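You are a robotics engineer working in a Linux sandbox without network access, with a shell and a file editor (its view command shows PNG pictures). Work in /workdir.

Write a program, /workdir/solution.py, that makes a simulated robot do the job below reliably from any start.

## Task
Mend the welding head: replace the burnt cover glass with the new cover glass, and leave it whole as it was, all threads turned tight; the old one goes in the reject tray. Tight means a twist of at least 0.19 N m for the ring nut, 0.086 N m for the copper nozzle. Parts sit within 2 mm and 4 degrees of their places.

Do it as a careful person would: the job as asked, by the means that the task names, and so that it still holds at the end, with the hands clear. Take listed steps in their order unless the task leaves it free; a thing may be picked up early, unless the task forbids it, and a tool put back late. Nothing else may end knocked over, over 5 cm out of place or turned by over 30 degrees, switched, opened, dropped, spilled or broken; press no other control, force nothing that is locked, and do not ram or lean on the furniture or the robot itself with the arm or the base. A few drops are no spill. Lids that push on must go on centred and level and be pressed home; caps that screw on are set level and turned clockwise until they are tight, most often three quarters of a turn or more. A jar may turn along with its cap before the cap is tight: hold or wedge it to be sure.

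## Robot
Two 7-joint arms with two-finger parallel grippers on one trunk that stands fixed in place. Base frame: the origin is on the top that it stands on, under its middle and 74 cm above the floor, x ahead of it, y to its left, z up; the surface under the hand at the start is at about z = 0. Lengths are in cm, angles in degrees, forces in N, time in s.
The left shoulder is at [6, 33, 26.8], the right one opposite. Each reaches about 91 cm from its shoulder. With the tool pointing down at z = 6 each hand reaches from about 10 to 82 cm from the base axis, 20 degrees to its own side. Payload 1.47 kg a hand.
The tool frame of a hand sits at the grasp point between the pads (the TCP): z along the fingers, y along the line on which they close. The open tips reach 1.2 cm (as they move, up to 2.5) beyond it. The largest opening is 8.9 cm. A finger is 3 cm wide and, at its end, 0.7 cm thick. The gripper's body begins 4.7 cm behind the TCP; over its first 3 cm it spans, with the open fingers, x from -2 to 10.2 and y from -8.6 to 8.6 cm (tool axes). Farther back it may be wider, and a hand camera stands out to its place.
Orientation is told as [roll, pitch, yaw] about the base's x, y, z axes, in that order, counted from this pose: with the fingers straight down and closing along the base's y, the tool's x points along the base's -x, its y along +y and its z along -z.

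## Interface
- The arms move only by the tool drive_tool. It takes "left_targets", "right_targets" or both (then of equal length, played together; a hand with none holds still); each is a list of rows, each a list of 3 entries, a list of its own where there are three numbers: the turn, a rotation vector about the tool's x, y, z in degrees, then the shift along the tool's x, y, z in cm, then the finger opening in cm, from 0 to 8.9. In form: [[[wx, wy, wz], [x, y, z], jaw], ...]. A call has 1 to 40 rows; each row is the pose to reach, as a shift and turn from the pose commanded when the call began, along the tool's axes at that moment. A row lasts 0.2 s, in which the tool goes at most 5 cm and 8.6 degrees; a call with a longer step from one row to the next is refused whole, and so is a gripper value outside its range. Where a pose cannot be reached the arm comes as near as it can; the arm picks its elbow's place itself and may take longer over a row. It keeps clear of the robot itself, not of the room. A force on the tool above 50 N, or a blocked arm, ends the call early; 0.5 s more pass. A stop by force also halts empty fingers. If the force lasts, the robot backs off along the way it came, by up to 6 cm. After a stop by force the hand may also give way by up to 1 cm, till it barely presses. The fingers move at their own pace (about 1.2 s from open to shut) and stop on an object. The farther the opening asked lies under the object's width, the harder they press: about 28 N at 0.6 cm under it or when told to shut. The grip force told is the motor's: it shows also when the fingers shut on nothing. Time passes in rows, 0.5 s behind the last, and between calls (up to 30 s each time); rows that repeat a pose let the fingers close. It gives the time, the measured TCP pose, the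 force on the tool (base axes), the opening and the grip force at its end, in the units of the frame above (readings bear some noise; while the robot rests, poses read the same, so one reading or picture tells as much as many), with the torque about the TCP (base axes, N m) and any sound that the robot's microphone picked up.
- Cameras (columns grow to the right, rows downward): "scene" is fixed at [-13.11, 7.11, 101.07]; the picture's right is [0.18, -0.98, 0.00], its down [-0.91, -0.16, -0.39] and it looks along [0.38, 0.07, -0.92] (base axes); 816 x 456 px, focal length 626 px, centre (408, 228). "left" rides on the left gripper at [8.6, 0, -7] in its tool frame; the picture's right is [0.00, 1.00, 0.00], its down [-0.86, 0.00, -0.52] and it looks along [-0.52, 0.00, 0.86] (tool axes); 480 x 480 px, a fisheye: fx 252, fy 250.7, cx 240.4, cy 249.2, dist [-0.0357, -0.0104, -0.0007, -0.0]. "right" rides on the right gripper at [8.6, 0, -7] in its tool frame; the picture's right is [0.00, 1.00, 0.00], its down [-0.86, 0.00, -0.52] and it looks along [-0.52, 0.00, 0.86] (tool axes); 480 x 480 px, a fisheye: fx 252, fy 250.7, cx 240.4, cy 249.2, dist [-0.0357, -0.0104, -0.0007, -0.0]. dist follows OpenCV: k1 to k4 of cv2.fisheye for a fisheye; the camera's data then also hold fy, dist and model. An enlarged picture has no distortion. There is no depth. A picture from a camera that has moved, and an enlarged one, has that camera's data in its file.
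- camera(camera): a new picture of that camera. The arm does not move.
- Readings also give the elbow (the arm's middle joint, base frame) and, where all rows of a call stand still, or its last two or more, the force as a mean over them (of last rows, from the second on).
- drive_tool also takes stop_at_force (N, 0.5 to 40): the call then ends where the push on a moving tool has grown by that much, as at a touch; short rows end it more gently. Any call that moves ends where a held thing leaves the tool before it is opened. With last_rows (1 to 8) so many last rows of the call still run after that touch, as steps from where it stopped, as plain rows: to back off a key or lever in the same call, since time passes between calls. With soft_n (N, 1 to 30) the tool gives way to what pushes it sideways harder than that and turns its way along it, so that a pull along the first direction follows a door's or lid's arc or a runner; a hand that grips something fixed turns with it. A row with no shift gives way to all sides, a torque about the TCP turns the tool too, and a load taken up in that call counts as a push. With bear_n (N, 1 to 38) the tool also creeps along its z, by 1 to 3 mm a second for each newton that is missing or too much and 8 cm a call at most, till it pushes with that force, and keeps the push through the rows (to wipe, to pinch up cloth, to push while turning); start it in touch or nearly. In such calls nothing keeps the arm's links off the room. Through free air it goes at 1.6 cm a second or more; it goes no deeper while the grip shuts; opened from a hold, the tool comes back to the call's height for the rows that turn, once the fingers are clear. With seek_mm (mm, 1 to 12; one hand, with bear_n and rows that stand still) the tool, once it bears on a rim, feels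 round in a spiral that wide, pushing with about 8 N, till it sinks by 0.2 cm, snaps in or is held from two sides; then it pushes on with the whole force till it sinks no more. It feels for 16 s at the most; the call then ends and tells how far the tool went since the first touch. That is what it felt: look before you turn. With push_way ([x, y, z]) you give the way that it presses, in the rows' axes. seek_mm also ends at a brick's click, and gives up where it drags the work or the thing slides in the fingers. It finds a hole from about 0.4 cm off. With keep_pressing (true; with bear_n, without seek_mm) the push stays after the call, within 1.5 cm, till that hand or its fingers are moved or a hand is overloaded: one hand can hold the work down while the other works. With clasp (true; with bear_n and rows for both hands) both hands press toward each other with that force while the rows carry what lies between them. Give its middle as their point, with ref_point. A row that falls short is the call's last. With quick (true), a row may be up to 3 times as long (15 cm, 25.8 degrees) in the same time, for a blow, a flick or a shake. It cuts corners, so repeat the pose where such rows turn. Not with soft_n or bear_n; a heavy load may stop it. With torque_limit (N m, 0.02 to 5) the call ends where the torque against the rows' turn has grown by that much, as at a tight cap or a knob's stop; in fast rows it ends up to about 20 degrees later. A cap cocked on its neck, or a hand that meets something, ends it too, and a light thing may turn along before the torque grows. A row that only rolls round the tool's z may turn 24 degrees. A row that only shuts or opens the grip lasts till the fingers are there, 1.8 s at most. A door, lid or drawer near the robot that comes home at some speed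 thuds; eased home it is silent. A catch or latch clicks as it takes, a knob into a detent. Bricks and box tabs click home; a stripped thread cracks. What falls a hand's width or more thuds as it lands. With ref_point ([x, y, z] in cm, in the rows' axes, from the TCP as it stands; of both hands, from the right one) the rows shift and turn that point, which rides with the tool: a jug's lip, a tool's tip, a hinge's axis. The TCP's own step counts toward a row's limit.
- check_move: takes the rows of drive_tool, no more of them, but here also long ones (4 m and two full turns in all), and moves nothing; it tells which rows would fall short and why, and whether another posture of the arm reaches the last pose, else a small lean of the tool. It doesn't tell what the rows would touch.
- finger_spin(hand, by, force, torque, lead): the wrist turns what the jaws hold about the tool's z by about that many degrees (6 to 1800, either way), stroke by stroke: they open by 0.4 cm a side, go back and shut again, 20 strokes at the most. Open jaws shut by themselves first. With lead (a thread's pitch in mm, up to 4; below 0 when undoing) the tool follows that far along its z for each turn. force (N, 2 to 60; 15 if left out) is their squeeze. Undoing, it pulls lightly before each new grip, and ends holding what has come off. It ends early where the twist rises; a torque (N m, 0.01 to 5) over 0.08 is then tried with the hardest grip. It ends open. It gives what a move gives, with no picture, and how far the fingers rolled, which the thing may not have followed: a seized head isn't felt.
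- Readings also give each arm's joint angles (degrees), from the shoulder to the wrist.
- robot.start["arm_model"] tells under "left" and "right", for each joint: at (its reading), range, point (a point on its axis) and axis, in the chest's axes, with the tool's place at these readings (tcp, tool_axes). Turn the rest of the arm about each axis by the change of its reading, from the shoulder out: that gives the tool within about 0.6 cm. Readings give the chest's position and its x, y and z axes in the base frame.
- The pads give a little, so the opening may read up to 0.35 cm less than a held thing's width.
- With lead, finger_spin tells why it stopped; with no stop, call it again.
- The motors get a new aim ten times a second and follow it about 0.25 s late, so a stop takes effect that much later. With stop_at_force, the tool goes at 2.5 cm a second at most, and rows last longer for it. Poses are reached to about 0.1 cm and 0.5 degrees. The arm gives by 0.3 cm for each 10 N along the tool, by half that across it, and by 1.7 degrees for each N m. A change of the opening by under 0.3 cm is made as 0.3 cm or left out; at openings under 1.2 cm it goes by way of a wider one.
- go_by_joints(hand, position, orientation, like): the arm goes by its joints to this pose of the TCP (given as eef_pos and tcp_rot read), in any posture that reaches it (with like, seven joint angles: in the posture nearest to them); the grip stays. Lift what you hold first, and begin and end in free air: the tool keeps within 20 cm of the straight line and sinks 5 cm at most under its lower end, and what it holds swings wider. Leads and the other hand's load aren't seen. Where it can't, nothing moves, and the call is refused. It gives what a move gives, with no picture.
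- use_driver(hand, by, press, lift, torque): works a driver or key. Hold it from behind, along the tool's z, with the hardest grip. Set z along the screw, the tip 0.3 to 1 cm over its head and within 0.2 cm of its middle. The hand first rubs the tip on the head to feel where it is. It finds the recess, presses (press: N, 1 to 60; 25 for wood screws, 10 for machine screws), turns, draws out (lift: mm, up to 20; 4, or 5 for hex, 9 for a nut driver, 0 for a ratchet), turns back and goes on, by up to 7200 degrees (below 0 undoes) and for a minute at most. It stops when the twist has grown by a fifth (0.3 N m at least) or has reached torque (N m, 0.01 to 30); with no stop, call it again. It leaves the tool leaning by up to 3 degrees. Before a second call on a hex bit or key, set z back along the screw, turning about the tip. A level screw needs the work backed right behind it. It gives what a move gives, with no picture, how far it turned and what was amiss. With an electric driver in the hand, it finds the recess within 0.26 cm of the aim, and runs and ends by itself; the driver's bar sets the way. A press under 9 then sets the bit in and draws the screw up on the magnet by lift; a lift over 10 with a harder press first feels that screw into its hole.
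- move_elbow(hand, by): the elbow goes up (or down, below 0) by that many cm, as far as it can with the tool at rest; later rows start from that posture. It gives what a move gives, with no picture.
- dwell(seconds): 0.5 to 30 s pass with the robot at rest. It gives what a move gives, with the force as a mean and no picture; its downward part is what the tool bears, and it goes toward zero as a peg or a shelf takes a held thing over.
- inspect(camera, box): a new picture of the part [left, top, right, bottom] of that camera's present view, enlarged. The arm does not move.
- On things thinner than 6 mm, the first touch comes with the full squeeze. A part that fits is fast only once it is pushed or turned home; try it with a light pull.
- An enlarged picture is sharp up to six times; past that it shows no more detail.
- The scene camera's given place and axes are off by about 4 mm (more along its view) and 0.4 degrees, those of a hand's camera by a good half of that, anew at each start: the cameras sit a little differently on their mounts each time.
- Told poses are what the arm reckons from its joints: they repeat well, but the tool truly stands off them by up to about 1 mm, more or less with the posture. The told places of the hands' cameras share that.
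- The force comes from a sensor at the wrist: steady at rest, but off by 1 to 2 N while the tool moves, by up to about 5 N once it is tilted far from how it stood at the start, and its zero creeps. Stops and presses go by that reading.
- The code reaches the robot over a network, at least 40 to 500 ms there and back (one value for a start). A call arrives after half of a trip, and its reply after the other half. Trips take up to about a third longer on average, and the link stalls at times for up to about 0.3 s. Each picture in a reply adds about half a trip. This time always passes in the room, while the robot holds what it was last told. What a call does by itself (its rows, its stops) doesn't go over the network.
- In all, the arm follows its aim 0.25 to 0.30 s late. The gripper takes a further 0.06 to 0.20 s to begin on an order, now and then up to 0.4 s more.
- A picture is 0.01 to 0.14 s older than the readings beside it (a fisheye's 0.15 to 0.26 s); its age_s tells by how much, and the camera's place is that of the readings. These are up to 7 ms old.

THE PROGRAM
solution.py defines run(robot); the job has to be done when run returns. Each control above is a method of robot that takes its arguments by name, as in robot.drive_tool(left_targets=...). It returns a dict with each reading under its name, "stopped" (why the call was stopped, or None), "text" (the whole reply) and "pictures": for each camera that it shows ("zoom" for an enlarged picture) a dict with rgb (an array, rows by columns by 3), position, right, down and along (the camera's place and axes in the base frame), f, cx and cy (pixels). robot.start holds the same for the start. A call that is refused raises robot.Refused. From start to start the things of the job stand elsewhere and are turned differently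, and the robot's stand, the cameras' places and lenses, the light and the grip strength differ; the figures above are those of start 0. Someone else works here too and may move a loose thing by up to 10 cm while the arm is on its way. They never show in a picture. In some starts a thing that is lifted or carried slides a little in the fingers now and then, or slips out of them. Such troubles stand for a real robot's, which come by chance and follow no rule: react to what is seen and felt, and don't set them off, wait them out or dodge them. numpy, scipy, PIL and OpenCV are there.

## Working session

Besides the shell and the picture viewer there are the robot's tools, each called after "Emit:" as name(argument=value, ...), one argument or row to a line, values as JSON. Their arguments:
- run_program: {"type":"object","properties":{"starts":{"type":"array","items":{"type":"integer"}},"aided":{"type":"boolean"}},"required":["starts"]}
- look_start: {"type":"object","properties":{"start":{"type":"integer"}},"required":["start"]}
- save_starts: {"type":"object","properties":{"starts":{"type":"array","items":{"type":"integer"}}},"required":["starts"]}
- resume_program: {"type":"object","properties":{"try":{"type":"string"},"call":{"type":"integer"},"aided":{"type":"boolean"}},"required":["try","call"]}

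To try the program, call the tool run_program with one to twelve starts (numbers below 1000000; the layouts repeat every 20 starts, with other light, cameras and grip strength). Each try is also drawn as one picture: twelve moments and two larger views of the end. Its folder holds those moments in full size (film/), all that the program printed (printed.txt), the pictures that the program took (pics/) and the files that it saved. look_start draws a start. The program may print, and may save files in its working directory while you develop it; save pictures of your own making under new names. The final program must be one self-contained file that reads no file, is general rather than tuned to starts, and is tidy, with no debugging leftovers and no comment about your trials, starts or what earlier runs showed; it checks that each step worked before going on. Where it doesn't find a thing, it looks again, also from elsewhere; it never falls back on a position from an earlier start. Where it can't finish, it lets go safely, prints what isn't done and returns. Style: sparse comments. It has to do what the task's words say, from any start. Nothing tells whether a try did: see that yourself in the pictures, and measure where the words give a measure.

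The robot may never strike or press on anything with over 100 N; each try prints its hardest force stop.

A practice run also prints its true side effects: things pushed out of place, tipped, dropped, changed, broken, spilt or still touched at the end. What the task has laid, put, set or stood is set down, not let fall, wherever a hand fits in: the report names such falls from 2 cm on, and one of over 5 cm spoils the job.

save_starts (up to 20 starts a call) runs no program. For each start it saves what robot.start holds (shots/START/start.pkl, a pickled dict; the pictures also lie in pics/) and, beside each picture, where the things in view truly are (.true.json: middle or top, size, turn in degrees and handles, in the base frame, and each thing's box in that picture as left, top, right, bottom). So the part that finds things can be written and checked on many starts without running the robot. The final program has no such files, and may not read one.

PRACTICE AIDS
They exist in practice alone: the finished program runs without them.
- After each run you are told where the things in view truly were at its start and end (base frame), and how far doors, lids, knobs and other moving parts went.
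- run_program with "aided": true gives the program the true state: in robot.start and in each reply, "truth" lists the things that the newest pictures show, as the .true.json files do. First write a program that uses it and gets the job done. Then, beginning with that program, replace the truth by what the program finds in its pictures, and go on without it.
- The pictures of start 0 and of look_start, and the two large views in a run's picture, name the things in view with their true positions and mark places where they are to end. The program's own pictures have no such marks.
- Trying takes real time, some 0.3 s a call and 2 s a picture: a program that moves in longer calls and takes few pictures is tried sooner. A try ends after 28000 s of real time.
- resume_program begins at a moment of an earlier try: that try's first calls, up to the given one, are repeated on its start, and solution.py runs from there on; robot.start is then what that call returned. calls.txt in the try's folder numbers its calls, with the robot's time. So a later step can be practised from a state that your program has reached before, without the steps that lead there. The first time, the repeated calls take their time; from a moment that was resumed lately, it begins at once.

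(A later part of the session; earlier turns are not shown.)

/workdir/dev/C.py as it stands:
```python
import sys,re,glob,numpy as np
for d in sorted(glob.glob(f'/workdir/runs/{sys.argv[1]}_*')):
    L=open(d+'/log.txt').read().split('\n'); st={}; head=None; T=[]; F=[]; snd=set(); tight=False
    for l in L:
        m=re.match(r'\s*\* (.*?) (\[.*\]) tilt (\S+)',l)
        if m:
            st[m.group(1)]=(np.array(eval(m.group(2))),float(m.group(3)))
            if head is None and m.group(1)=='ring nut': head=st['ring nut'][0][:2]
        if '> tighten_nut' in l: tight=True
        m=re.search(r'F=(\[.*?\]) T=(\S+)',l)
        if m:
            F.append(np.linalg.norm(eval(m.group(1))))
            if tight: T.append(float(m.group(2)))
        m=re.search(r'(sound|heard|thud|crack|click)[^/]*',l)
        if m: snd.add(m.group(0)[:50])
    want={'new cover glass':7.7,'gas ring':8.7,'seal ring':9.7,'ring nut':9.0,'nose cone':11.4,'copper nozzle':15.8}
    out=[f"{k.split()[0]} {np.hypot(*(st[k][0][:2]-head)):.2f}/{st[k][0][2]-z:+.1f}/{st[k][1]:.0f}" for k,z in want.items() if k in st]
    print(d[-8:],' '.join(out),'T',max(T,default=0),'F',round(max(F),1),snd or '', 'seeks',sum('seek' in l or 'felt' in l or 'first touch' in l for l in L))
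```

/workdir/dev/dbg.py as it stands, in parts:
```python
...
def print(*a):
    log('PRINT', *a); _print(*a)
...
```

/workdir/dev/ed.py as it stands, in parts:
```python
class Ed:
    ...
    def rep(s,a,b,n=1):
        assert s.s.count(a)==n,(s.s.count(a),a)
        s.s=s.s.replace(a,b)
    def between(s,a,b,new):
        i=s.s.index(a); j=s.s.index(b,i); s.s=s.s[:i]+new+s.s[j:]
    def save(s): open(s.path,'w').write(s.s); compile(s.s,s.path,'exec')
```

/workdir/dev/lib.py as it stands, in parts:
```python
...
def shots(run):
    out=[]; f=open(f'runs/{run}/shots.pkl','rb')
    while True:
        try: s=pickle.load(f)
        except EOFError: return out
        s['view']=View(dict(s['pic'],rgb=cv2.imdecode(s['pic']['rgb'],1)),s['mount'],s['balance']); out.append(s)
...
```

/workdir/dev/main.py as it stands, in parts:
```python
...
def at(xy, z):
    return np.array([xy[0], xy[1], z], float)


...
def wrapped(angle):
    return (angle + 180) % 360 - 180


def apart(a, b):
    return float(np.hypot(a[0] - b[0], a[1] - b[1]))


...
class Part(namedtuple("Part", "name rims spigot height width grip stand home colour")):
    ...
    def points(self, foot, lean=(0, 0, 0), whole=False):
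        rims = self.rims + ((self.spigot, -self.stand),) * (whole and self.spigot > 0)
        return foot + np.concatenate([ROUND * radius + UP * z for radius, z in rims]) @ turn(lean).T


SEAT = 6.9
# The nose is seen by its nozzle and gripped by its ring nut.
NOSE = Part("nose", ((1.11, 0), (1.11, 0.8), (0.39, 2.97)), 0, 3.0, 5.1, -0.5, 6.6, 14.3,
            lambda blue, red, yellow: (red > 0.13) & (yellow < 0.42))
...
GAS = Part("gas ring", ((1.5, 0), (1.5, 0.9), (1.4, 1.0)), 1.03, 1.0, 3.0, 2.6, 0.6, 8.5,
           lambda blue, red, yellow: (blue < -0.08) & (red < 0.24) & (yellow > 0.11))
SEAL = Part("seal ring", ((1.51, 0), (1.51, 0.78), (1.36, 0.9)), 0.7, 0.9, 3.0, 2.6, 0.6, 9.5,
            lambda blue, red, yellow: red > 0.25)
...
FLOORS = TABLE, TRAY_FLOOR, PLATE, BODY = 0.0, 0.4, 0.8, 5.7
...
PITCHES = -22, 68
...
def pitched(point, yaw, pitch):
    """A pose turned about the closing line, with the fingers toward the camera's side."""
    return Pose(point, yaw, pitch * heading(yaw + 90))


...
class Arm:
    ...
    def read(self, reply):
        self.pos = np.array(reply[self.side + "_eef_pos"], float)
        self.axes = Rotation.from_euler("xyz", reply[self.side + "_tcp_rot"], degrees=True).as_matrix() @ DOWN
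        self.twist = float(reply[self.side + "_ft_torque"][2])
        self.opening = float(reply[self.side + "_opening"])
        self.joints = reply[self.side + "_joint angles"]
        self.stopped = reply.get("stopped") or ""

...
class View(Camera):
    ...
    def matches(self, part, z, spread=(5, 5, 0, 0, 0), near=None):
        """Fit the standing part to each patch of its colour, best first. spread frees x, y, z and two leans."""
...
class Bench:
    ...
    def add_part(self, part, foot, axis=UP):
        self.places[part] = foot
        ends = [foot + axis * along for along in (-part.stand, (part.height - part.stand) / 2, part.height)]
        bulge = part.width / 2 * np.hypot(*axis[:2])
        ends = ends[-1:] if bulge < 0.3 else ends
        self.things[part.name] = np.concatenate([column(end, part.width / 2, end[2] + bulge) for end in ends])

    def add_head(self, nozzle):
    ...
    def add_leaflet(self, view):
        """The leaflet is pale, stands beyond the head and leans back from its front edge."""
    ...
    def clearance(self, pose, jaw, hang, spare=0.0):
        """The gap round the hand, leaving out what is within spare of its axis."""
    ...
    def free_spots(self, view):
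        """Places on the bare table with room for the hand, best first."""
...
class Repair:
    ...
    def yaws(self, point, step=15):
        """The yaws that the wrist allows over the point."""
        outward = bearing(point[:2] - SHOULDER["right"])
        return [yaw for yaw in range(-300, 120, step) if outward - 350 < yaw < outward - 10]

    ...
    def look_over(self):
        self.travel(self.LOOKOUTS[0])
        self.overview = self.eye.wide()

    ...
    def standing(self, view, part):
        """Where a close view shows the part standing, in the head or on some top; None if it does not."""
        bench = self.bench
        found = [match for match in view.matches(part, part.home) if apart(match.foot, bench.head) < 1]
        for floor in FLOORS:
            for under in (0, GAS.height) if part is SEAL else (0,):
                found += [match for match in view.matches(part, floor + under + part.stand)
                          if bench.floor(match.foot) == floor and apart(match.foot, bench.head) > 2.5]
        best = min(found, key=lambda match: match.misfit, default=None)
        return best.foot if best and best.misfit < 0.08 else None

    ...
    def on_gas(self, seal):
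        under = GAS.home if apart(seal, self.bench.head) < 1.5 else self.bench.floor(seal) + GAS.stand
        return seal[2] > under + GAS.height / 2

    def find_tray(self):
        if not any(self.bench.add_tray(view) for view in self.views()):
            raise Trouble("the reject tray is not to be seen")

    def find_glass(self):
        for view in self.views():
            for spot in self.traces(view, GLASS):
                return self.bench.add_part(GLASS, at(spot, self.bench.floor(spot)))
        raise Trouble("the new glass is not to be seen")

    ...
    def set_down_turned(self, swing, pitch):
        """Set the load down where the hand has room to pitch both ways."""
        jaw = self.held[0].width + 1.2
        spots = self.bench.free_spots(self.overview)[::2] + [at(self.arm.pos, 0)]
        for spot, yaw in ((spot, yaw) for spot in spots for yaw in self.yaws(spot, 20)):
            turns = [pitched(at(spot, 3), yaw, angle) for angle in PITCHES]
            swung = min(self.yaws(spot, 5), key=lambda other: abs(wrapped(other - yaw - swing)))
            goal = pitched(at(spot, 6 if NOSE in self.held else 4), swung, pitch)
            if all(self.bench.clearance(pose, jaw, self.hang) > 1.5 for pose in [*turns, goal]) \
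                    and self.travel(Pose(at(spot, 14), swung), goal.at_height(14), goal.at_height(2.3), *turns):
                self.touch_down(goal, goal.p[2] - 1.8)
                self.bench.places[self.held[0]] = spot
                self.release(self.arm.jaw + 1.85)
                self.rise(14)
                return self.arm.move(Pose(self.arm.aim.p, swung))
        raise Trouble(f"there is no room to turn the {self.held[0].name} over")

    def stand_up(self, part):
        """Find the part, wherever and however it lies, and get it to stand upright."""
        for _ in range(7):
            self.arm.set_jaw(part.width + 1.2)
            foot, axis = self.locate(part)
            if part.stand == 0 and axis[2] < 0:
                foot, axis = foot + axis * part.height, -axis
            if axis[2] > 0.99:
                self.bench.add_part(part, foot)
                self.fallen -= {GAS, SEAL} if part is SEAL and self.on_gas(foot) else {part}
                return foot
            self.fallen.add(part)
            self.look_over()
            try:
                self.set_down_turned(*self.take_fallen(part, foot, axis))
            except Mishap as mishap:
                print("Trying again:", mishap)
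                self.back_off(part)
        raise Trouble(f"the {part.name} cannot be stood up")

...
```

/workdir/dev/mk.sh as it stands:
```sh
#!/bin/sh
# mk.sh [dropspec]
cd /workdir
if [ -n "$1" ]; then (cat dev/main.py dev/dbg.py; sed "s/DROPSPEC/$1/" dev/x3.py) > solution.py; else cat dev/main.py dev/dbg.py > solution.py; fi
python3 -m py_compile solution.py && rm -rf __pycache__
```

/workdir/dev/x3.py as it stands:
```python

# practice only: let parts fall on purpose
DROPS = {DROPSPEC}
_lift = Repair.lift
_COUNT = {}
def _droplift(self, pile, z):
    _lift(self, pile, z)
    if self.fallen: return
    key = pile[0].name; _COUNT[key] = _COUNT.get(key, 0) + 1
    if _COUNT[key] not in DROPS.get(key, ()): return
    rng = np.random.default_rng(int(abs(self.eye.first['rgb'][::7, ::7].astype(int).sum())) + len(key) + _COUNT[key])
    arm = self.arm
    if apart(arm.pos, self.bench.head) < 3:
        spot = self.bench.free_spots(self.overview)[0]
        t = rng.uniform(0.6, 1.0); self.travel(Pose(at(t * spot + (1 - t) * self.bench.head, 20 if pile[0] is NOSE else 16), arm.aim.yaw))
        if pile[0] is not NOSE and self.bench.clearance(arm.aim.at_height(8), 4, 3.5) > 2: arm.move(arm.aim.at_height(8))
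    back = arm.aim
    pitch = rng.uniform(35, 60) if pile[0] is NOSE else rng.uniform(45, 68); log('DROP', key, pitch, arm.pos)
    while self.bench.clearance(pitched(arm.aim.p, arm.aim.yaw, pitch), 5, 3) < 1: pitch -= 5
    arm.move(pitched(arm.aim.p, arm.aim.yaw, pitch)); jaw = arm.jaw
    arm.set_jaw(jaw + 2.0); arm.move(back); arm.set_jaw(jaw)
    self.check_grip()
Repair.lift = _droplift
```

```bash
cd /workdir && sed -n 127,404p runs/049_start31/log.txt | grep -v "^    \[.*p=" | cut -c1-170
```

```text
> bring ((gas ring, seal ring), g)
> close_in (seal ring)
> hover ([27.    9.95  9.5 ], 11.10, 16.90, ())
    [90] inspect 
      standing seal ring [27.01  9.93  9.5 ]
< close_in  = [27.01  9.93  9.5 ]
> pick ((gas ring, seal ring), [27.01  9.93  8.5 ])
        * gas ring [27.0, 9.9, 8.7] tilt 0 yaw -91.0
        * gas ring [27.0, 10.0, 8.7] tilt 0 yaw -87.0
        * seal ring [26.8, 9.4, 10.3] tilt 0 yaw -87.0
> lose ((gas ring, seal ring))
PRINT Trying again: the gas ring slipped out of the fingers
> back_off (gas ring)
> close_in (seal ring)
> stand_up (seal ring)
> locate (seal ring)
    [97] camera 
> traces (view, seal ring)
< traces  = ([28.98  9.36  6.8 ], [29.03  9.32  6.8 ], [29.03  9.32  6.8 ], [29.03  9.32  6.8 ])
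> examine (seal ring, [28.98  9.36  6.8 ])
> hover ([28.98  9.36  6.8 ], 12.30, 14.30, ())
    [100] inspect 
      standing seal ring None
> hover ([28.97  9.49  6.8 ], 12.30, 14.30, (0.00))
    [103] inspect 
      standing seal ring None
      anyhow seal ring 0.074 ([26.83  9.51 10.73], [ 0.08 -0.12 -0.99])
< examine  = ([26.83  9.51 10.73], [ 0.08 -0.12 -0.99])
< locate  = ([26.83  9.51 10.73], [ 0.08 -0.12 -0.99])
> look_over ()
    [106] camera 
> take_fallen (seal ring, [26.83  9.51 10.73], [ 0.08 -0.12 -0.99])
        * gas ring [26.8, 9.9, 8.8] tilt 5 yaw -87.0
        * seal ring [26.9, 9.7, 10.3] tilt 16 yaw -87.0
        * burnt cover glass [26.9, 10.0, 7.8] tilt 5 yaw -88.0
        * gas ring [26.7, 9.8, 15.7] tilt 4 yaw -87.0
        * seal ring [26.8, 9.5, 17.2] tilt 16 yaw -87.0
        * burnt cover glass [27.0, 10.0, 7.7] tilt 0 yaw -89.0
        * gas ring [27.3, 8.9, 15.7] tilt 23 yaw -88.0
        * seal ring [27.1, 9.1, 17.2] tilt 38 yaw -91.0
< take_fallen  = (0, 59.82)
> set_down_turned (0, 59.82)
        * gas ring [27.3, 8.9, 15.7] tilt 22 yaw -88.0
        * seal ring [27.1, 9.2, 17.2] tilt 38 yaw -91.0
        * gas ring [42.0, -20.0, 13.1] tilt 22 yaw 87.0
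        * seal ring [42.2, -20.3, 14.7] tilt 38 yaw 81.0
        * gas ring [42.6, -21.5, 11.0] tilt 22 yaw 95.0
        * seal ring [42.8, -21.7, 12.6] tilt 38 yaw 89.0
> touch_down (Pose([ 43. -22.   4.],-60), 2.20)
        * gas ring [41.6, -19.5, 13.1] tilt 82 yaw 52.0
        * seal ring [42.4, -20.8, 13.6] tilt 98 yaw 16.0
        * gas ring [41.5, -19.5, 4.4] tilt 82 yaw 52.0
        * seal ring [42.3, -20.8, 5.0] tilt 98 yaw 16.0
        * gas ring [41.6, -19.5, 1.6] tilt 82 yaw 52.0
        * seal ring [42.3, -20.8, 2.2] tilt 98 yaw 16.0
< touch_down  = -1.43
        * gas ring [39.9, -17.4, 0.8] tilt 0 yaw 112.0
        * seal ring [43.5, -22.5, 0.8] tilt 180 yaw -21.0
    [123] move_elbow right hand out of reach, approached as far as the arm can: r[-153.1, -8.9, 11.6, 94.6, 1.8, 94.1, 38.8]
< set_down_turned  = True
> locate (seal ring)
    [125] camera 
> traces (view, seal ring)
< traces  = ([ 43.21 -22.07   1.5 ], [ 43.21 -22.07   1.5 ], [ 43.24 -22.11   1.5 ], [ 43.27 -22.09   1.5 ], [ 43.3  -22.23   1.1 ], [ 43.3  -22.23   1.1 ], [ 43.33 -22.2
> examine (seal ring, [ 43.21 -22.07   1.5 ])
> hover ([ 43.21 -22.07   1.5 ], 7.00, 9.00, ())
    [128] inspect 
      standing seal ring None
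> hover ([ 42.93 -22.49   1.5 ], 7.00, 9.00, (0.00))
    [131] inspect 
      standing seal ring None
      anyhow seal ring 0.019 ([ 43.56 -22.51   0.89], [-0.01  0.   -1.  ])
< examine  = ([ 43.56 -22.51   0.89], [-0.01  0.   -1.  ])
< locate  = ([ 43.56 -22.51   0.89], [-0.01  0.   -1.  ])
> look_over ()
    [134] camera 
> take_fallen (seal ring, [ 43.56 -22.51   0.89], [-0.01  0.   -1.  ])
        * seal ring [43.5, -22.6, 7.7] tilt 180 yaw -21.0
        * seal ring [44.4, -22.8, 7.7] tilt 158 yaw -21.0
< take_fallen  = (0, 68.38)
> set_down_turned (0, 68.38)
    [143] check: right hand would fall short: row 9 (row 9: the arm would meet the robot's body; short by 5.7 cm and 0.0 degrees; another posture of the arm reaches th
    [144] check: right hand would fall short: row 14 (row 14: the arm would meet the robot's body; short by 5.6 cm and 0.0 degrees; another posture of the arm reaches 
    [145] check: right hand would fall short: row 15 (row 15: the arm would meet the robot's body; short by 5.6 cm and 0.0 degrees; another posture of the arm reaches 
    [146] check: right hand would fall short: row 15 (row 15: the arm would meet the robot's body; short by 5.6 cm and 0.0 degrees; another posture of the arm reaches 
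        * seal ring [37.2, -27.7, 11.6] tilt 158 yaw 59.0
> touch_down (Pose([ 37. -28.   4.],-120), 2.20)
        * seal ring [38.1, -26.0, 13.5] tilt 89 yaw -58.0
        * seal ring [38.2, -26.0, 4.8] tilt 90 yaw -55.0
        * seal ring [38.2, -26.0, 1.8] tilt 90 yaw -57.0
< touch_down  = -1.69
        * seal ring [37.1, -28.2, 0.8] tilt 0 yaw -112.0
< set_down_turned  = True
> locate (seal ring)
    [155] camera 
> traces (view, seal ring)
< traces  = ([ 37.13 -28.12   1.1 ], [ 37.19 -28.01   1.5 ], [ 37.11 -28.16   1.1 ], [ 37.22 -27.97   1.5 ], [ 37.17 -28.15   1.1 ], [ 37.17 -28.15   1.1 ], [ 37.25 -27.9
> examine (seal ring, [ 37.13 -28.12   1.1 ])
> hover ([ 37.13 -28.12   1.1 ], 6.60, 8.60, ())
    [158] inspect 
      standing seal ring [ 37.09 -28.24   0.6 ]
> hover ([ 36.95 -28.21   1.1 ], 6.60, 8.60, (-15.00))
    [161] inspect 
      standing seal ring [ 37.13 -28.23   0.6 ]
< examine  = ([ 37.13 -28.23   0.6 ], [0. 0. 1.])
< locate  = ([ 37.13 -28.23   0.6 ], [0. 0. 1.])
< stand_up  = [ 37.13 -28.23   0.6 ]
> hover ([ 37.13 -28.23   0.6 ], 3.20, 8.00, ())
< close_in  = [ 37.13 -28.23   0.6 ]
> bring ((gas ring), g)
> close_in (gas ring)
> stand_up (gas ring)
> locate (gas ring)
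    [165] camera 
> traces (view, gas ring)
< traces  = ([ 39.67 -17.52   1.1 ], [ 39.65 -17.56   1.1 ], [ 39.7  -17.56   1.1 ], [ 39.7  -17.56   1.1 ], [ 39.36 -17.76   1.5 ], [ 39.34 -17.81   1.5 ], [ 39.39 -17.8
> examine (gas ring, [ 39.67 -17.52   1.1 ])
> hover ([ 39.67 -17.52   1.1 ], 6.60, 8.60, ())
    [169] inspect 
      standing gas ring [ 39.91 -17.39   0.6 ]
> hover ([ 39.85 -17.36   1.1 ], 6.60, 8.60, (-15.00))
    [172] inspect 
      standing gas ring [ 39.95 -17.4    0.6 ]
< examine  = ([ 39.95 -17.4    0.6 ], [0. 0. 1.])
< locate  = ([ 39.95 -17.4    0.6 ], [0. 0. 1.])
< stand_up  = [ 39.95 -17.4    0.6 ]
> hover ([ 39.95 -17.4    0.6 ], 3.20, 8.10, ())
< close_in  = [ 39.95 -17.4    0.6 ]
> pick ((gas ring), [ 39.95 -17.4    0.6 ])
        * gas ring [42.5, -13.5, 0.8] tilt 180 yaw 175.0
> lose ((gas ring))
PRINT Trying again: the gas ring slipped out of the fingers
> back_off (gas ring)
> close_in (gas ring)
> stand_up (gas ring)
> locate (gas ring)
    [181] camera 
> traces (view, gas ring)
< traces  = ([ 41.98 -13.43   1.5 ], [ 41.98 -13.43   1.5 ], [ 41.95 -13.4    1.5 ], [ 41.95 -13.4    1.5 ], [ 42.15 -13.47   1.1 ], [ 42.15 -13.47   1.1 ], [ 42.11 -13.4
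> examine (gas ring, [ 41.98 -13.43   1.5 ])
> hover ([ 41.98 -13.43   1.5 ], 7.00, 9.00, ())
    [184] inspect 
      standing gas ring None
> hover ([ 41.87 -13.67   1.5 ], 7.00, 9.00, (15.00))
    [187] inspect 
      standing gas ring None
      anyhow gas ring 0.167 ([ 41.78 -13.9    1.35], [ 0.68  0.63 -0.37])
> hover ([ 42.19 -13.31   1.5 ], 7.00, 9.00, (15.00, -90.00))
    [191] inspect 
      standing gas ring [ 42.39 -13.76   0.6 ]
      anyhow gas ring 0.014 ([ 42.46 -13.54   1.01], [ 0.01  0.01 -1.  ])
< examine  = ([ 42.46 -13.54   1.01], [ 0.01  0.01 -1.  ])
< locate  = ([ 42.46 -13.54   1.01], [ 0.01  0.01 -1.  ])
> look_over ()
    [195] camera 
> take_fallen (gas ring, [ 42.46 -13.54   1.01], [ 0.01  0.01 -1.  ])
        * gas ring [42.4, -13.5, 0.8] tilt 180 yaw 175.0
        * gas ring [42.4, -13.5, 7.8] tilt 180 yaw 174.0
    [203] move_elbow right hand out of reach, approached as far as the arm can: r[-152.7, -8.9, 11.3, 94.6, 1.8, 94.1, 38.8]
        * gas ring [42.0, -14.3, 7.8] tilt 158 yaw 172.0
< take_fallen  = (0, 68.68)
> set_down_turned (0, 68.68)
        * gas ring [44.4, -21.0, 13.6] tilt 158 yaw -17.0
        * gas ring [44.8, -23.7, 11.5] tilt 153 yaw 44.0
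> touch_down (Pose([ 45. -24.   4.],-60), 2.20)
        * gas ring [43.8, -21.9, 13.4] tilt 85 yaw 29.0
        * gas ring [43.8, -21.8, 4.7] tilt 85 yaw 29.0
        * gas ring [43.7, -21.8, 1.7] tilt 85 yaw 29.0
< touch_down  = -1.68
        * gas ring [43.9, -21.8, 1.5] tilt 90 yaw 30.0
< set_down_turned  = True
> locate (gas ring)
    [214] camera 
> traces (view, gas ring)
< traces  = ([ 43.89 -21.93   1.1 ], [ 43.89 -21.93   1.1 ], [ 43.89 -21.93   1.1 ], [ 43.92 -21.91   1.1 ], [ 43.82 -21.82   1.5 ], [ 43.82 -21.82   1.5 ], [ 43.82 -21.8
> examine (gas ring, [ 43.89 -21.93   1.1 ])
> hover ([ 43.89 -21.93   1.1 ], 6.60, 8.60, ())
    [217] inspect 
      standing gas ring None
> hover ([ 44.04 -21.78   1.1 ], 6.60, 8.60, (0.00))
    [220] inspect 
      standing gas ring None
      anyhow gas ring 0.034 ([ 44.  -22.    1.5], [-0.49  0.87 -0.03])
< examine  = ([ 44.  -22.    1.5], [-0.49  0.87 -0.03])
< locate  = ([ 44.  -22.    1.5], [-0.49  0.87 -0.03])
> look_over ()
    [223] camera 
> take_fallen (gas ring, [ 44.  -22.    1.5], [-0.49  0.87 -0.03])
        * gas ring [43.9, -21.8, 8.5] tilt 90 yaw 30.0
        * gas ring [43.6, -21.2, 7.9] tilt 68 yaw 24.0
< take_fallen  = (0, 69.48)
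```

View /workdir/runs/049_start31/film.png

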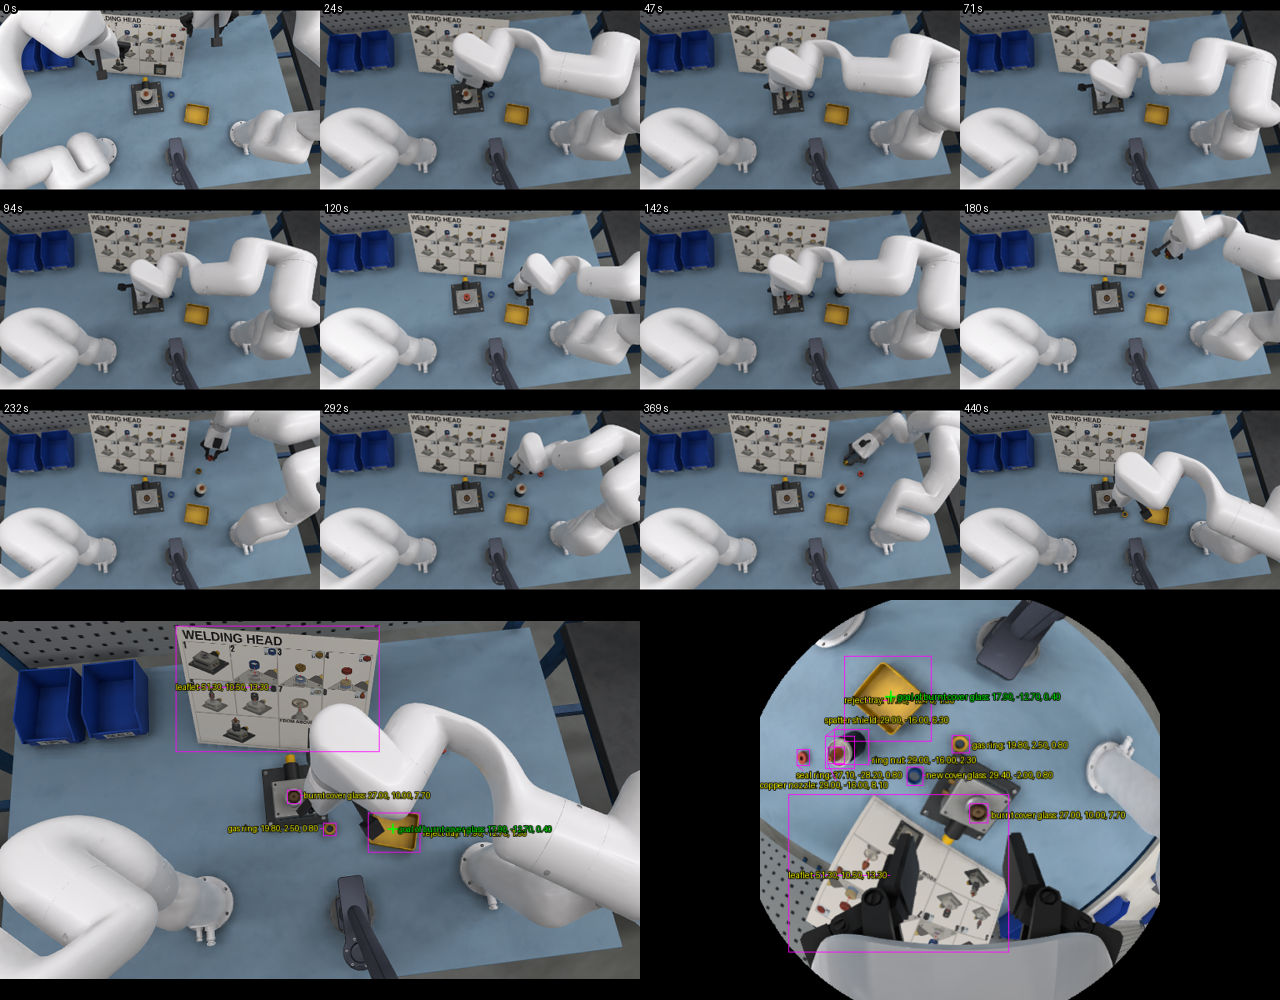

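```bash
cd /workdir && cp dev/main.py dev/main_v6.py && cat dev/ed.py && python3 - <<'EOF'
exec(open('dev/ed.py').read()); e=Ed()
e.rep('''        """Set the load down where the hand has room to pitch both ways."""
        jaw = self.held[0].width + 1.2
        spots = self.bench.free_spots(self.overview)[::2] + [at(self.arm.pos, 0)]
        for spot, yaw in ((spot, yaw) for spot in spots for yaw in self.yaws(spot, 20)):
            turns = [pitched(at(spot, 3), yaw, angle) for angle in PITCHES]
            swung = min(self.yaws(spot, 5), key=lambda other: abs(wrapped(other - yaw - swing)))
            goal = pitched(at(spot, 6 if NOSE in self.held else 4), swung, pitch)
            if all(self.bench.clearance(pose, jaw, self.hang) > 1.5 for pose in [*turns, goal]) \\
''','''        """Set the load down where the hand has room to pitch, both ways if that can be had."""
        jaw = self.held[0].width + 1.2
        spots = self.bench.free_spots(self.overview) + [at(self.arm.pos, 0)]
        places = [(spot, yaw) for spot in spots for yaw in self.yaws(spot, 20)]
        for (angles, room), (spot, yaw) in product([(PITCHES, 1.5), (PITCHES, 0.6), ((), 0.6)], places):
            turns = [pitched(at(spot, 3), yaw, angle) for angle in angles]
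            swung = min(self.yaws(spot, 5), key=lambda other: abs(wrapped(other - yaw - swing)))
            goal = pitched(at(spot, 6 if NOSE in self.held else 4), swung, pitch)
            if all(self.bench.clearance(pose, jaw, self.hang) > room for pose in [goal, *turns]) \\
''')
e.save()
EOF
dev/mk.sh
```

```text
class Ed:
    def __init__(s,path='/workdir/dev/main.py'): s.path=path; s.s=open(path).read()
    def rep(s,a,b,n=1):
        assert s.s.count(a)==n,(s.s.count(a),a)
        s.s=s.s.replace(a,b)
    def between(s,a,b,new):
        i=s.s.index(a); j=s.s.index(b,i); s.s=s.s[:i]+new+s.s[j:]
    def save(s): open(s.path,'w').write(s.s); compile(s.s,s.path,'exec')
```

Emit:
run_program(
  starts=[31],
  aided=true,
)

```text
start 31: the program ran to its end; ended at 348 s after 233 calls; force stops 0; side effects: none; picture: runs/050_start31/film.png
truly, at the start (base frame, cm): new cover glass middle [29.4, -2.0, 0.8], turned 177.0 degrees; nose cone middle [27.0, 10.0, 11.4], turned -90.0 degrees; spatter shield middle [27.0, 10.0, 13.9], turned -90.0 degrees; ring nut middle [27.0, 10.0, 9.0], turned -90.0 degrees; copper nozzle middle [27.0, 10.0, 15.8], turned -90.0 degrees; reject tray top [17.9, -12.7, 0.4], turned 73.0 degrees; leaflet middle [51.3, 10.5, 13.3], turned -102.0 degrees
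truly, at the end (base frame, cm): new cover glass middle [27.0, 10.0, 7.7], turned -137.0 degrees; nose cone middle [26.9, 10.0, 11.4], turned -92.0 degrees; spatter shield middle [26.9, 10.0, 13.9], turned -92.0 degrees; ring nut middle [27.0, 10.0, 9.0], turned -122.0 degrees; copper nozzle middle [26.9, 10.0, 15.8], turned -92.0 degrees; burnt cover glass middle [18.0, -12.6, 1.2], turned -92.0 degrees; reject tray top [17.9, -12.7, 0.4], turned 73.0 degrees; reject tray middle [17.9, -12.7, 1.3], turned 73.0 degrees; leaflet middle [51.3, 10.5, 13.3], turned -102.0 degrees
The cover glass is replaced and the ring nut is tight.
t 347.9 calls 233
```

```bash
cd /workdir && grep -n "take_fallen\|set_down_turned\|PRINT\|> bring\|> lay_aside\|set_down (\|seal ring \[" runs/050_start31/log.txt | cut -c1-200 | head -50; python3 dev/C.py 050; cat dev/x7.py; cat dev/x3.py
```

```text
33:> bring ((nose), g)
95:> lay_aside ()
114:        * seal ring [26.9, 9.9, 9.7] tilt 0 yaw -91.0
117:> set_down ([ 29.  -16.    6.6])
137:> bring ((gas ring, seal ring), g)
143:      standing seal ring [26.95  9.9   9.5 ]
152:        * seal ring [26.9, 9.9, 15.4] tilt 0 yaw -91.0
153:> lay_aside ()
157:        * seal ring [17.0, -0.1, 11.6] tilt 0 yaw -46.0
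160:        * seal ring [17.0, 0.0, 11.6] tilt 0 yaw -46.0
164:> set_down ([17.   0.   0.6])
169:        * seal ring [17.0, 0.0, 3.0] tilt 0 yaw -46.0
172:        * seal ring [17.0, 0.0, 1.8] tilt 0 yaw -46.0
181:      standing seal ring [17.05 -0.    1.6 ]
183:> bring ((burnt glass), g)
202:> set_down ([ 18.  -12.6   0.4])
220:> bring ((new glass), g)
261:> bring ((gas ring, seal ring), g)
266:      standing seal ring [17.02 -0.03  1.6 ]
274:        * seal ring [17.0, 0.0, 7.6] tilt 0 yaw -46.0
279:        * seal ring [27.0, 10.0, 12.9] tilt 0 yaw -91.0
288:        * seal ring [26.9, 10.0, 12.9] tilt 0 yaw -91.0
291:        * seal ring [26.9, 10.0, 11.0] tilt 0 yaw -91.0
294:        * seal ring [26.9, 10.0, 9.7] tilt 0 yaw -91.0
303:      standing seal ring [26.93 10.    9.5 ]
305:> bring ((nose), g)
342:        * seal ring [26.9, 9.9, 9.7] tilt 0 yaw -92.0
419:PRINT The cover glass is replaced and the ring nut is tight.
420:PRINT t 347.9 calls 233
_start31 new 0.00/+0.0/0 gas 0.14/+0.0/0 seal 0.14/+0.0/0 ring 0.00/+0.0/0 nose 0.10/+0.0/0 copper 0.10/+0.0/0 T 0.35 F 5.2  seeks 0

# practice only: let parts fall on purpose just after lifting
DROPS = {DROPSPEC}
_lift = Repair.lift
_COUNT = {}
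def _droplift(self, pile, z):
    key = pile[0].name
    if self.fallen: return _lift(self, pile, z)
    _COUNT[key] = _COUNT.get(key, 0) + 1
    if _COUNT[key] not in DROPS.get(key, ()): return _lift(self, pile, z)
    rng = np.random.default_rng(int(abs(self.eye.first['rgb'][::7, ::7].astype(int).sum())) + len(key) + _COUNT[key])
    arm = self.arm
    _lift(self, pile, z if pile[0] is NOSE else min(z, arm.aim.p[2] + rng.uniform(3.5, 5)))
    off = heading(rng.uniform(0, 360)) * rng.uniform(0, OFFSET)
    arm.move(arm.aim.shifted(off)); jaw = arm.jaw
    log('DROP', key, off, arm.pos)
    arm.set_jaw(jaw + 1.2); arm.move(arm.aim.at_height(z + 1), rest=1); arm.set_jaw(jaw)
    self.check_grip()
Repair.lift = _droplift

# practice only: let parts fall on purpose
DROPS = {DROPSPEC}
_lift = Repair.lift
_COUNT = {}
def _droplift(self, pile, z):
    _lift(self, pile, z)
    if self.fallen: return
    key = pile[0].name; _COUNT[key] = _COUNT.get(key, 0) + 1
    if _COUNT[key] not in DROPS.get(key, ()): return
    rng = np.random.default_rng(int(abs(self.eye.first['rgb'][::7, ::7].astype(int).sum())) + len(key) + _COUNT[key])
    arm = self.arm
    if apart(arm.pos, self.bench.head) < 3:
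        spot = self.bench.free_spots(self.overview)[0]
        t = rng.uniform(0.6, 1.0); self.travel(Pose(at(t * spot + (1 - t) * self.bench.head, 20 if pile[0] is NOSE else 16), arm.aim.yaw))
        if pile[0] is not NOSE and self.bench.clearance(arm.aim.at_height(8), 4, 3.5) > 2: arm.move(arm.aim.at_height(8))
    back = arm.aim
    pitch = rng.uniform(35, 60) if pile[0] is NOSE else rng.uniform(45, 68); log('DROP', key, pitch, arm.pos)
    while self.bench.clearance(pitched(arm.aim.p, arm.aim.yaw, pitch), 5, 3) < 1: pitch -= 5
    arm.move(pitched(arm.aim.p, arm.aim.yaw, pitch)); jaw = arm.jaw
    arm.set_jaw(jaw + 2.0); arm.move(back); arm.set_jaw(jaw)
    self.check_grip()
Repair.lift = _droplift
```

```bash
cd /workdir && ls dev; head -30 dev/x8.py dev/x9.py dev/x10.py 2>/dev/null | cut -c1-200; sed -n 1,32p runs/049_start31/log.txt | grep -v "^    \[" | cut -c1-200; python3 - <<'EOF'
import pickle
f=open('runs/049_start31/shots.pkl','rb'); L=[]
while True:
    try: L.append(pickle.load(f))
    except Exception as e: break
print(len(L), L[-1]['mount'].round(4).tolist(), L[-1]['balance'])
EOF
```

```text
C.py
L.sh
M.py
M.sh
base.py
dbg.py
e1.py
e2.py
e3.py
e4.py
e5.py
e6.py
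e7.py
e8.py
e9.py
ed.py
job.py
lib.py
main.py
main_v1.py
main_v2.py
main_v3.py
main_v4.py
main_v5.py
main_v6.py
mk.sh
mk7.sh
motion.py
o.png
s1.py
sheet.py
slides.py
t1.py
t10.py
t11.py
t12.py
t13.py
t14.py
t15.py
t16.py
t17.py
t18.py
t19.py
t2.py
t20.py
t3.py
t4.py
t5.py
t6.py
t7.py
t8.py
t9.py
top.py
view.py
x1.py
x10.py
x2.py
x3.py
x4.py
x5.py
x6.py
x7.py
x8.py
x9.py
==> dev/x8.py <==

def _leaflet(b, x0, yc):
    pts = grid(np.arange(x0, x0 + 20, 2), np.arange(yc - 18, yc + 19, 2), 0).reshape(-1, 3)
    pts[:, 2] = np.minimum(2 * (pts[:, 0] - x0 + 1), 27)
    b.things['leaflet'] = pts
def run(robot):
    job = Repair(robot); arm = job.arm
    Arm(robot, 'left').park()
    arm.move(Pose((25, 0, 30), 0), rest=1); arm.set_jaw(4.2)
    last = []
    def travel(goal, *then):
        ok = job.plan(goal, *then) is not None
        if ok: last[:] = [goal]
        return ok
    job.travel = travel
    for hx in (7, 12, 17, 22):
        line = []
        for hy in (20, 25, 30):
            if np.hypot(hx - 6, hy - 33) < 12 or (hx < 14 and hy < 12): line.append('      -       '); continue
            job.bench = b = Bench(); b.add_head(np.array([hx, hy, NOSE.home])); _leaflet(b, hx + 14, hy)
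            n = sum(travel(Pose(at(b.head + (0.5, -2.5, 0), h), y)) for h, y in ((27, -30), (21.5, -30), (21.5, 55), (27, 55), (24, 10), (24, -70)))
            try: s = job.find_stroke(); s = f'{s[1]:.0f}/{np.ptp(s):.0f}'
            except Trouble: s = 'X'
            b.things.pop('nose')
            try: job.hover(b.head, 10.3, 15); y = f'{last[0].yaw:.0f}:{b.clearance(last[0].at_height(10.3), 4.2, 0, 2.8):.1f}'
            except Trouble: y = 'X'
            line.append(f'{n} {s} {y}'.ljust(18))
        print(hx, *line, sep=' | ')
    job.bench = b = Bench(); b.add_head(np.array([32, 25, NOSE.home])); _leaflet(b, 50, 25)
    for x in (-6, -3, 0, 3, 6, 9, 12):

==> dev/x9.py <==

def _leaflet(b, x0, yc):
    pts = grid(np.arange(x0, x0 + 20, 2), np.arange(yc - 18, yc + 19, 2), 0).reshape(-1, 3)
    pts[:, 2] = np.minimum(2 * (pts[:, 0] - x0 + 1), 27)
    b.things['leaflet'] = pts
def run(robot):
    job = Repair(robot); arm = job.arm
    Arm(robot, 'left').park()
    arm.move(Pose((25, 0, 30), 0), rest=1); arm.set_jaw(NUT_JAW)
    yaws = range(-280, 81, 20)
    print('       ', ''.join(f'{y:6d}' for y in yaws))
    for hx, hy in ((17, 25), (7, 20), (17, 30), (12, 20), (17, 20), (22, 25), (37, 30), (27, 35)):
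        job.bench = b = Bench(); b.add_head(np.array([hx, hy, NOSE.home])); _leaflet(b, hx + 14, hy)
        line = ''
        for y in yaws:
            ok = arm.reaches(Pose((25, 0, 30), y), job.nut_pose(y, 21.5), job.nut_pose(y))
            line += f"{b.clearance(job.nut_pose(y), NUT_JAW, 0, spare=2.8):5.1f}{'+' if ok else 'x'}"
            if not ok and y in (-220, 40): why = robot.check_move(**arm.rows(path([arm.aim, Pose((25, 0, 30), y), job.nut_pose(y, 21.5), job.nut_pose(y)], 8, 30, 30)))['text']; print([l[:200] for l in
        print(f'{hx:3d} {hy:3d}', line)

==> dev/x10.py <==

# practice only: carry the glass to an awkward place first
_TARGETS = {(5, 10): (-3, 9), (17, 16): (-6, 10), (19, 14): (0, 9), (4, -8): (-3, -9), (30, -11): (3, -19.5), (25, -6): (7, -21), (32, -8): (10, -21), (28, -2): (-4, -10),
            (23, 10): (-3, 9), (20, 7): (1, 8), (18, -19): (11, -22), (18, 5): (-2, 22)}
_bring0 = Repair.bring
_DONE = []
def _awkward(self, pile, put):
    if pile == (GLASS,) and not _DONE:
        _DONE.append(1)
        g, back = self.bench.places[GLASS], self.arm.aim
        target = at(_TARGETS[min(_TARGETS, key=lambda k: apart(k, g))], 0)
        def there():
            self.hover(target, GLASS.grip, 9)
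            self.touch_down(self.over(target, GLASS.grip), 1.2); self.release(); self.rise(10)
        _bring0(self, (GLASS,), there)
        self.travel(back); self.rise(back.p[2]); self.bench.add_part(GLASS, g)
        print('DROP moved to', target, 'call', _STATE['n'])
    return _bring0(self, pile, put)
Repair.bring = _awkward
        * new cover glass [29.4, -2.0, 0.8] tilt 0 yaw 177.0
        * nose cone [27.0, 10.0, 11.4] tilt 0 yaw -90.0
        * spatter shield [27.0, 10.0, 13.9] tilt 0 yaw -90.0
        * ring nut [27.0, 10.0, 9.0] tilt 0 yaw -90.0
        * copper nozzle [27.0, 10.0, 15.8] tilt 0 yaw -90.0
> survey ()
        * reject tray [17.9, -12.7, 1.3] tilt 0 yaw 73.0
> find_head ()
> sight_head ()
< calibrate (nose, ((view, Match([27.13  9.89 14.3 ], lean [0. 0.], misfit 0.020)), (view, Match([27.15  9.91 14.3 ], lean [0. 0.], misfit 0.021)), (view, Match([27.07 10.11 14.3 ], lean [0. 0.], misf
< sight_head  = True
> look_over ()
> find_tray ()
> find_glass ()
> traces (view, new glass)
< traces  = ([29.19 -2.08  1.5 ], [29.19 -2.08  1.5 ], [29.32 -2.1   1.1 ], [29.32 -2.1   1.1 ], [29.1  -2.17  1.5 ], [29.22 -2.19  1.1 ])
38 [-0.0271, -0.1208, 0.0211, 0.0381, 0.0412, 0.0322] [1.015625   1.         0.97744364]
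```

```bash
cd /workdir && cat > dev/x11.py <<'EOF'

# practice only: resume 049_start31 at call 223
def _survey(self):
    b = self.bench
    self.eye.mount = np.array([-0.0271, -0.1208, 0.0211, 0.0381, 0.0412, 0.0322])
    b.add_head(np.array([27.0, 9.97, NOSE.home]))
    self.look_over(); b.add_leaflet(self.overview); self.find_tray(); self.find_glass()
    b.add_part(NOSE, np.array([29, -16, 6.6])); b.add_part(SEAL, np.array([37.13, -28.23, 0.6]))
    b.add_part(GAS, np.array([44, -22, 1.5]), np.array([-0.49, 0.87, 0])); self.fallen.add(GAS); self.engaged = 0
Repair.survey = _survey
_bring0 = Repair.bring
_SKIP = []
def _skip(self, pile, put):
    if pile == (NOSE,) and not _SKIP:
        return _SKIP.append(1)
    return _bring0(self, pile, put)
Repair.bring = _skip
EOF
cat dev/main.py dev/dbg.py dev/x11.py > solution.py
```

```text
(no output)
```

Emit:
resume_program(
  try="049_start31",
  call=223,
  aided=true,
)

```text
start 31: the program ran to its end; ended at 729 s after 223 calls; force stops 0; side effects: none; picture: runs/051_start31/film.png
truly, at the start (base frame, cm): new cover glass middle [29.4, -2.0, 0.8], turned 177.0 degrees; nose cone middle [27.0, 10.0, 11.4], turned -90.0 degrees; spatter shield middle [27.0, 10.0, 13.9], turned -90.0 degrees; ring nut middle [27.0, 10.0, 9.0], turned -90.0 degrees; copper nozzle middle [27.0, 10.0, 15.8], turned -90.0 degrees; reject tray top [17.9, -12.7, 0.4], turned 73.0 degrees; leaflet middle [51.3, 10.5, 13.3], turned -102.0 degrees
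truly, at the end (base frame, cm): new cover glass middle [27.0, 10.0, 7.7], turned -132.0 degrees; nose cone middle [27.0, 10.0, 11.4], turned -75.0 degrees; spatter shield middle [27.0, 10.0, 13.9], turned -75.0 degrees; ring nut middle [27.0, 10.0, 9.0], turned -101.0 degrees; copper nozzle middle [27.0, 10.0, 15.8], turned -75.0 degrees; burnt cover glass middle [18.0, -12.5, 1.2], turned -89.0 degrees; reject tray top [17.9, -12.7, 0.4], turned 73.0 degrees; reject tray middle [17.9, -12.7, 1.3], turned 73.0 degrees
The cover glass is replaced and the ring nut is tight.
t 729.3 calls 223
```

```bash
cd /workdir && grep -v "^    \[.*p=" runs/051_start31/log.txt | cut -c1-170 | sed -n 1,75p; python3 dev/C.py 051
```

```text
        * new cover glass [29.4, -2.0, 0.8] tilt 0 yaw 177.0
        * gas ring [43.9, -21.8, 1.5] tilt 90 yaw 30.0
        * seal ring [37.1, -28.2, 0.8] tilt 0 yaw -112.0
        * spatter shield [29.0, -16.0, 6.3] tilt 0 yaw -90.0
        * ring nut [29.0, -16.0, 2.3] tilt 0 yaw -123.0
        * copper nozzle [29.0, -16.0, 8.1] tilt 0 yaw -90.0
        * burnt cover glass [27.0, 10.0, 7.7] tilt 0 yaw -89.0
        * reject tray [17.9, -12.7, 1.3] tilt 0 yaw 73.0
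> look_over ()
    [3] camera 
> find_tray ()
    [4] camera 
> find_glass ()
    [5] camera 
> traces (view, new glass)
< traces  = ([29.23 -2.    1.5 ], [29.35 -2.02  1.1 ], [29.13 -2.09  1.5 ], [29.23 -2.09  1.5 ], [29.26 -2.11  1.1 ], [29.35 -2.11  1.1 ])
> bring ((gas ring, seal ring), g)
> close_in (seal ring)
> hover ([ 37.13 -28.23   0.6 ], 3.20, 8.00, ())
    [10] inspect 
      standing seal ring [ 37.09 -28.25   0.6 ]
< close_in  = [ 37.09 -28.25   0.6 ]
> bring ((gas ring), g)
> close_in (gas ring)
> stand_up (gas ring)
> locate (gas ring)
    [11] camera 
        * nose cone [29.0, -16.0, 3.8] tilt 0 yaw -90.0
> traces (view, gas ring)
< traces  = ([ 43.96 -21.69   1.1 ], [ 43.96 -21.69   1.1 ], [ 44.04 -21.65   1.1 ], [ 44.04 -21.65   1.1 ], [ 43.6  -21.77   1.5 ], [ 43.6  -21.77   1.5 ], [ 43.53 -21.8
> examine (gas ring, [ 43.96 -21.69   1.1 ])
> hover ([ 43.96 -21.69   1.1 ], 6.60, 8.60, ())
    [14] inspect 
      standing gas ring None
> hover ([ 44.04 -21.72   1.1 ], 6.60, 8.60, (-15.00))
    [17] inspect 
      standing gas ring None
      anyhow gas ring 0.026 ([ 44.   -21.98   1.48], [-0.5   0.86 -0.01])
< examine  = ([ 44.   -21.98   1.48], [-0.5   0.86 -0.01])
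< locate  = ([ 44.   -21.98   1.48], [-0.5   0.86 -0.01])
> look_over ()
    [20] camera 
> take_fallen (gas ring, [ 44.   -21.98   1.48], [-0.5   0.86 -0.01])
        * gas ring [44.0, -21.8, 1.5] tilt 90 yaw 30.0
        * gas ring [43.9, -21.9, 8.5] tilt 90 yaw 30.0
        * gas ring [43.6, -21.1, 7.8] tilt 68 yaw 24.0
< take_fallen  = (0, 68.49)
> set_down_turned (0, 68.49)
        * gas ring [47.2, -29.2, 11.8] tilt 68 yaw 4.0
> touch_down (Pose([ 47. -28.   4.],-80), 2.20)
        * gas ring [46.8, -26.4, 12.1] tilt 0 yaw -5.0
        * gas ring [46.7, -26.3, 3.4] tilt 0 yaw -5.0
        * gas ring [46.8, -26.4, 0.8] tilt 0 yaw -5.0
< touch_down  = -1.26
        * gas ring [46.7, -26.3, 0.8] tilt 0 yaw -5.0
    [35] move_elbow right hand out of reach, approached as far as the arm can: r[-152.4, -8.9, 11.0, 94.6, 1.7, 94.1, 38.8]
< set_down_turned  = True
> locate (gas ring)
    [37] camera 
> traces (view, gas ring)
< traces  = ([ 46.63 -26.36   1.1 ], [ 46.63 -26.36   1.1 ], [ 46.63 -26.36   1.1 ], [ 46.59 -26.36   1.1 ], [ 46.6  -26.22   1.5 ], [ 46.6  -26.22   1.5 ], [ 46.6  -26.2
> examine (gas ring, [ 46.63 -26.36   1.1 ])
> hover ([ 46.63 -26.36   1.1 ], 6.60, 8.60, ())
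    [40] inspect 
      standing gas ring [ 46.66 -26.34   0.6 ]
> hover ([ 46.58 -26.33   1.1 ], 6.60, 8.60, (-15.00))
    [43] inspect 
      standing gas ring [ 46.71 -26.36   0.6 ]
< examine  = ([ 46.71 -26.36   0.6 ], [0. 0. 1.])
< locate  = ([ 46.71 -26.36   0.6 ], [0. 0. 1.])
< stand_up  = [ 46.71 -26.36   0.6 ]
> hover ([ 46.71 -26.36   0.6 ], 3.20, 8.10, ())
< close_in  = [ 46.71 -26.36   0.6 ]
> pick ((gas ring), [ 46.71 -26.36   0.6 ])
        * gas ring [46.6, -26.3, 5.7] tilt 0 yaw -5.0
_start31 new 26.08/+0.0/0 gas 26.08/+0.0/0 seal 25.98/+0.0/0 ring 26.08/+0.0/0 nose 26.08/+0.0/0 copper 26.08/+0.0/0 T 0.3 F 7.8  seeks 1
```

```bash
cd /workdir && python3 - <<'EOF'
exec(open('dev/ed.py').read()); e=Ed()
e.between('''        bench = self.bench
        found = [match for match in view.matches(part, part.home) if''','''        best = min(found, key=lambda match: match.misfit, default=None)''','''        bench, found = self.bench, []
        # A ring that has dropped may be perched on its spigot, off the middle of the part under it.
        perches = (0, part.stand) if part.spigot and part in self.fallen else (0,)
        for perch in perches:
            found += [match for match in view.matches(part, part.home + perch)
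                      if perch / 2 <= apart(match.foot, bench.head) < 1 + perch]
        unders = [0] + [GAS.height + perch for perch in perches if part is SEAL]
        for floor, under in product(FLOORS, unders):
            found += [match for match in view.matches(part, floor + under + part.stand)
                      if bench.floor(match.foot) == floor and apart(match.foot, bench.head) > 2.5]
''')
e.rep('''        return seal[2] > under + GAS.height / 2
''','''        return abs(seal[2] - under - GAS.height) < 0.3
''')
e.rep('''        """Find the part, wherever and however it lies, and get it to stand upright."""
        for _ in range(7):
''','''        """Find the part, wherever and however it lies, and get it to stand upright."""
        self.fallen.add(part)
        for _ in range(7):
''')
e.rep('''                return foot
            self.fallen.add(part)
            self.look_over()
''','''                return foot
            self.look_over()
''')
e.save()
EOF
grep -n "def bring" -A 26 dev/main.py
```

```text
1107:    def bring(self, pile, put):
1108-        """Take the pile from wherever it stands and put it; start over if that goes wrong."""
1109-        base, top = pile[0], pile[-1]
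1110-        for _ in range(6):
1111-            try:
1112-                if self.held:
1113-                    self.lay_aside()
1114-                self.arm.set_jaw(base.width + 1.2)
1115-                foot = self.close_in(top)
1116-                if base is NOSE and apart(foot, self.bench.head) < 1:
1117-                    self.undo_nut()
1118-                elif base is top or self.on_gas(foot):
1119-                    self.pick(pile, foot - UP * sum(part.height for part in pile[:-1]))
1120-                else:
1121-                    if apart(foot, self.bench.head) < 4:
1122-                        self.bring((top,), self.lay_aside)
1123-                    for part in pile if put == self.fit else (base,):
1124-                        self.bring((part,), put)
1125-                    return
1126-                return put()
1127-            except Mishap as mishap:
1128-                print("Trying again:", mishap)
1129-                self.back_off(base)
1130-        raise Trouble(f"the {base.name} could not be put in its place")
1131-
1132-    def back_off(self, part):
1133-        if not (self.held and self.holds()):
```

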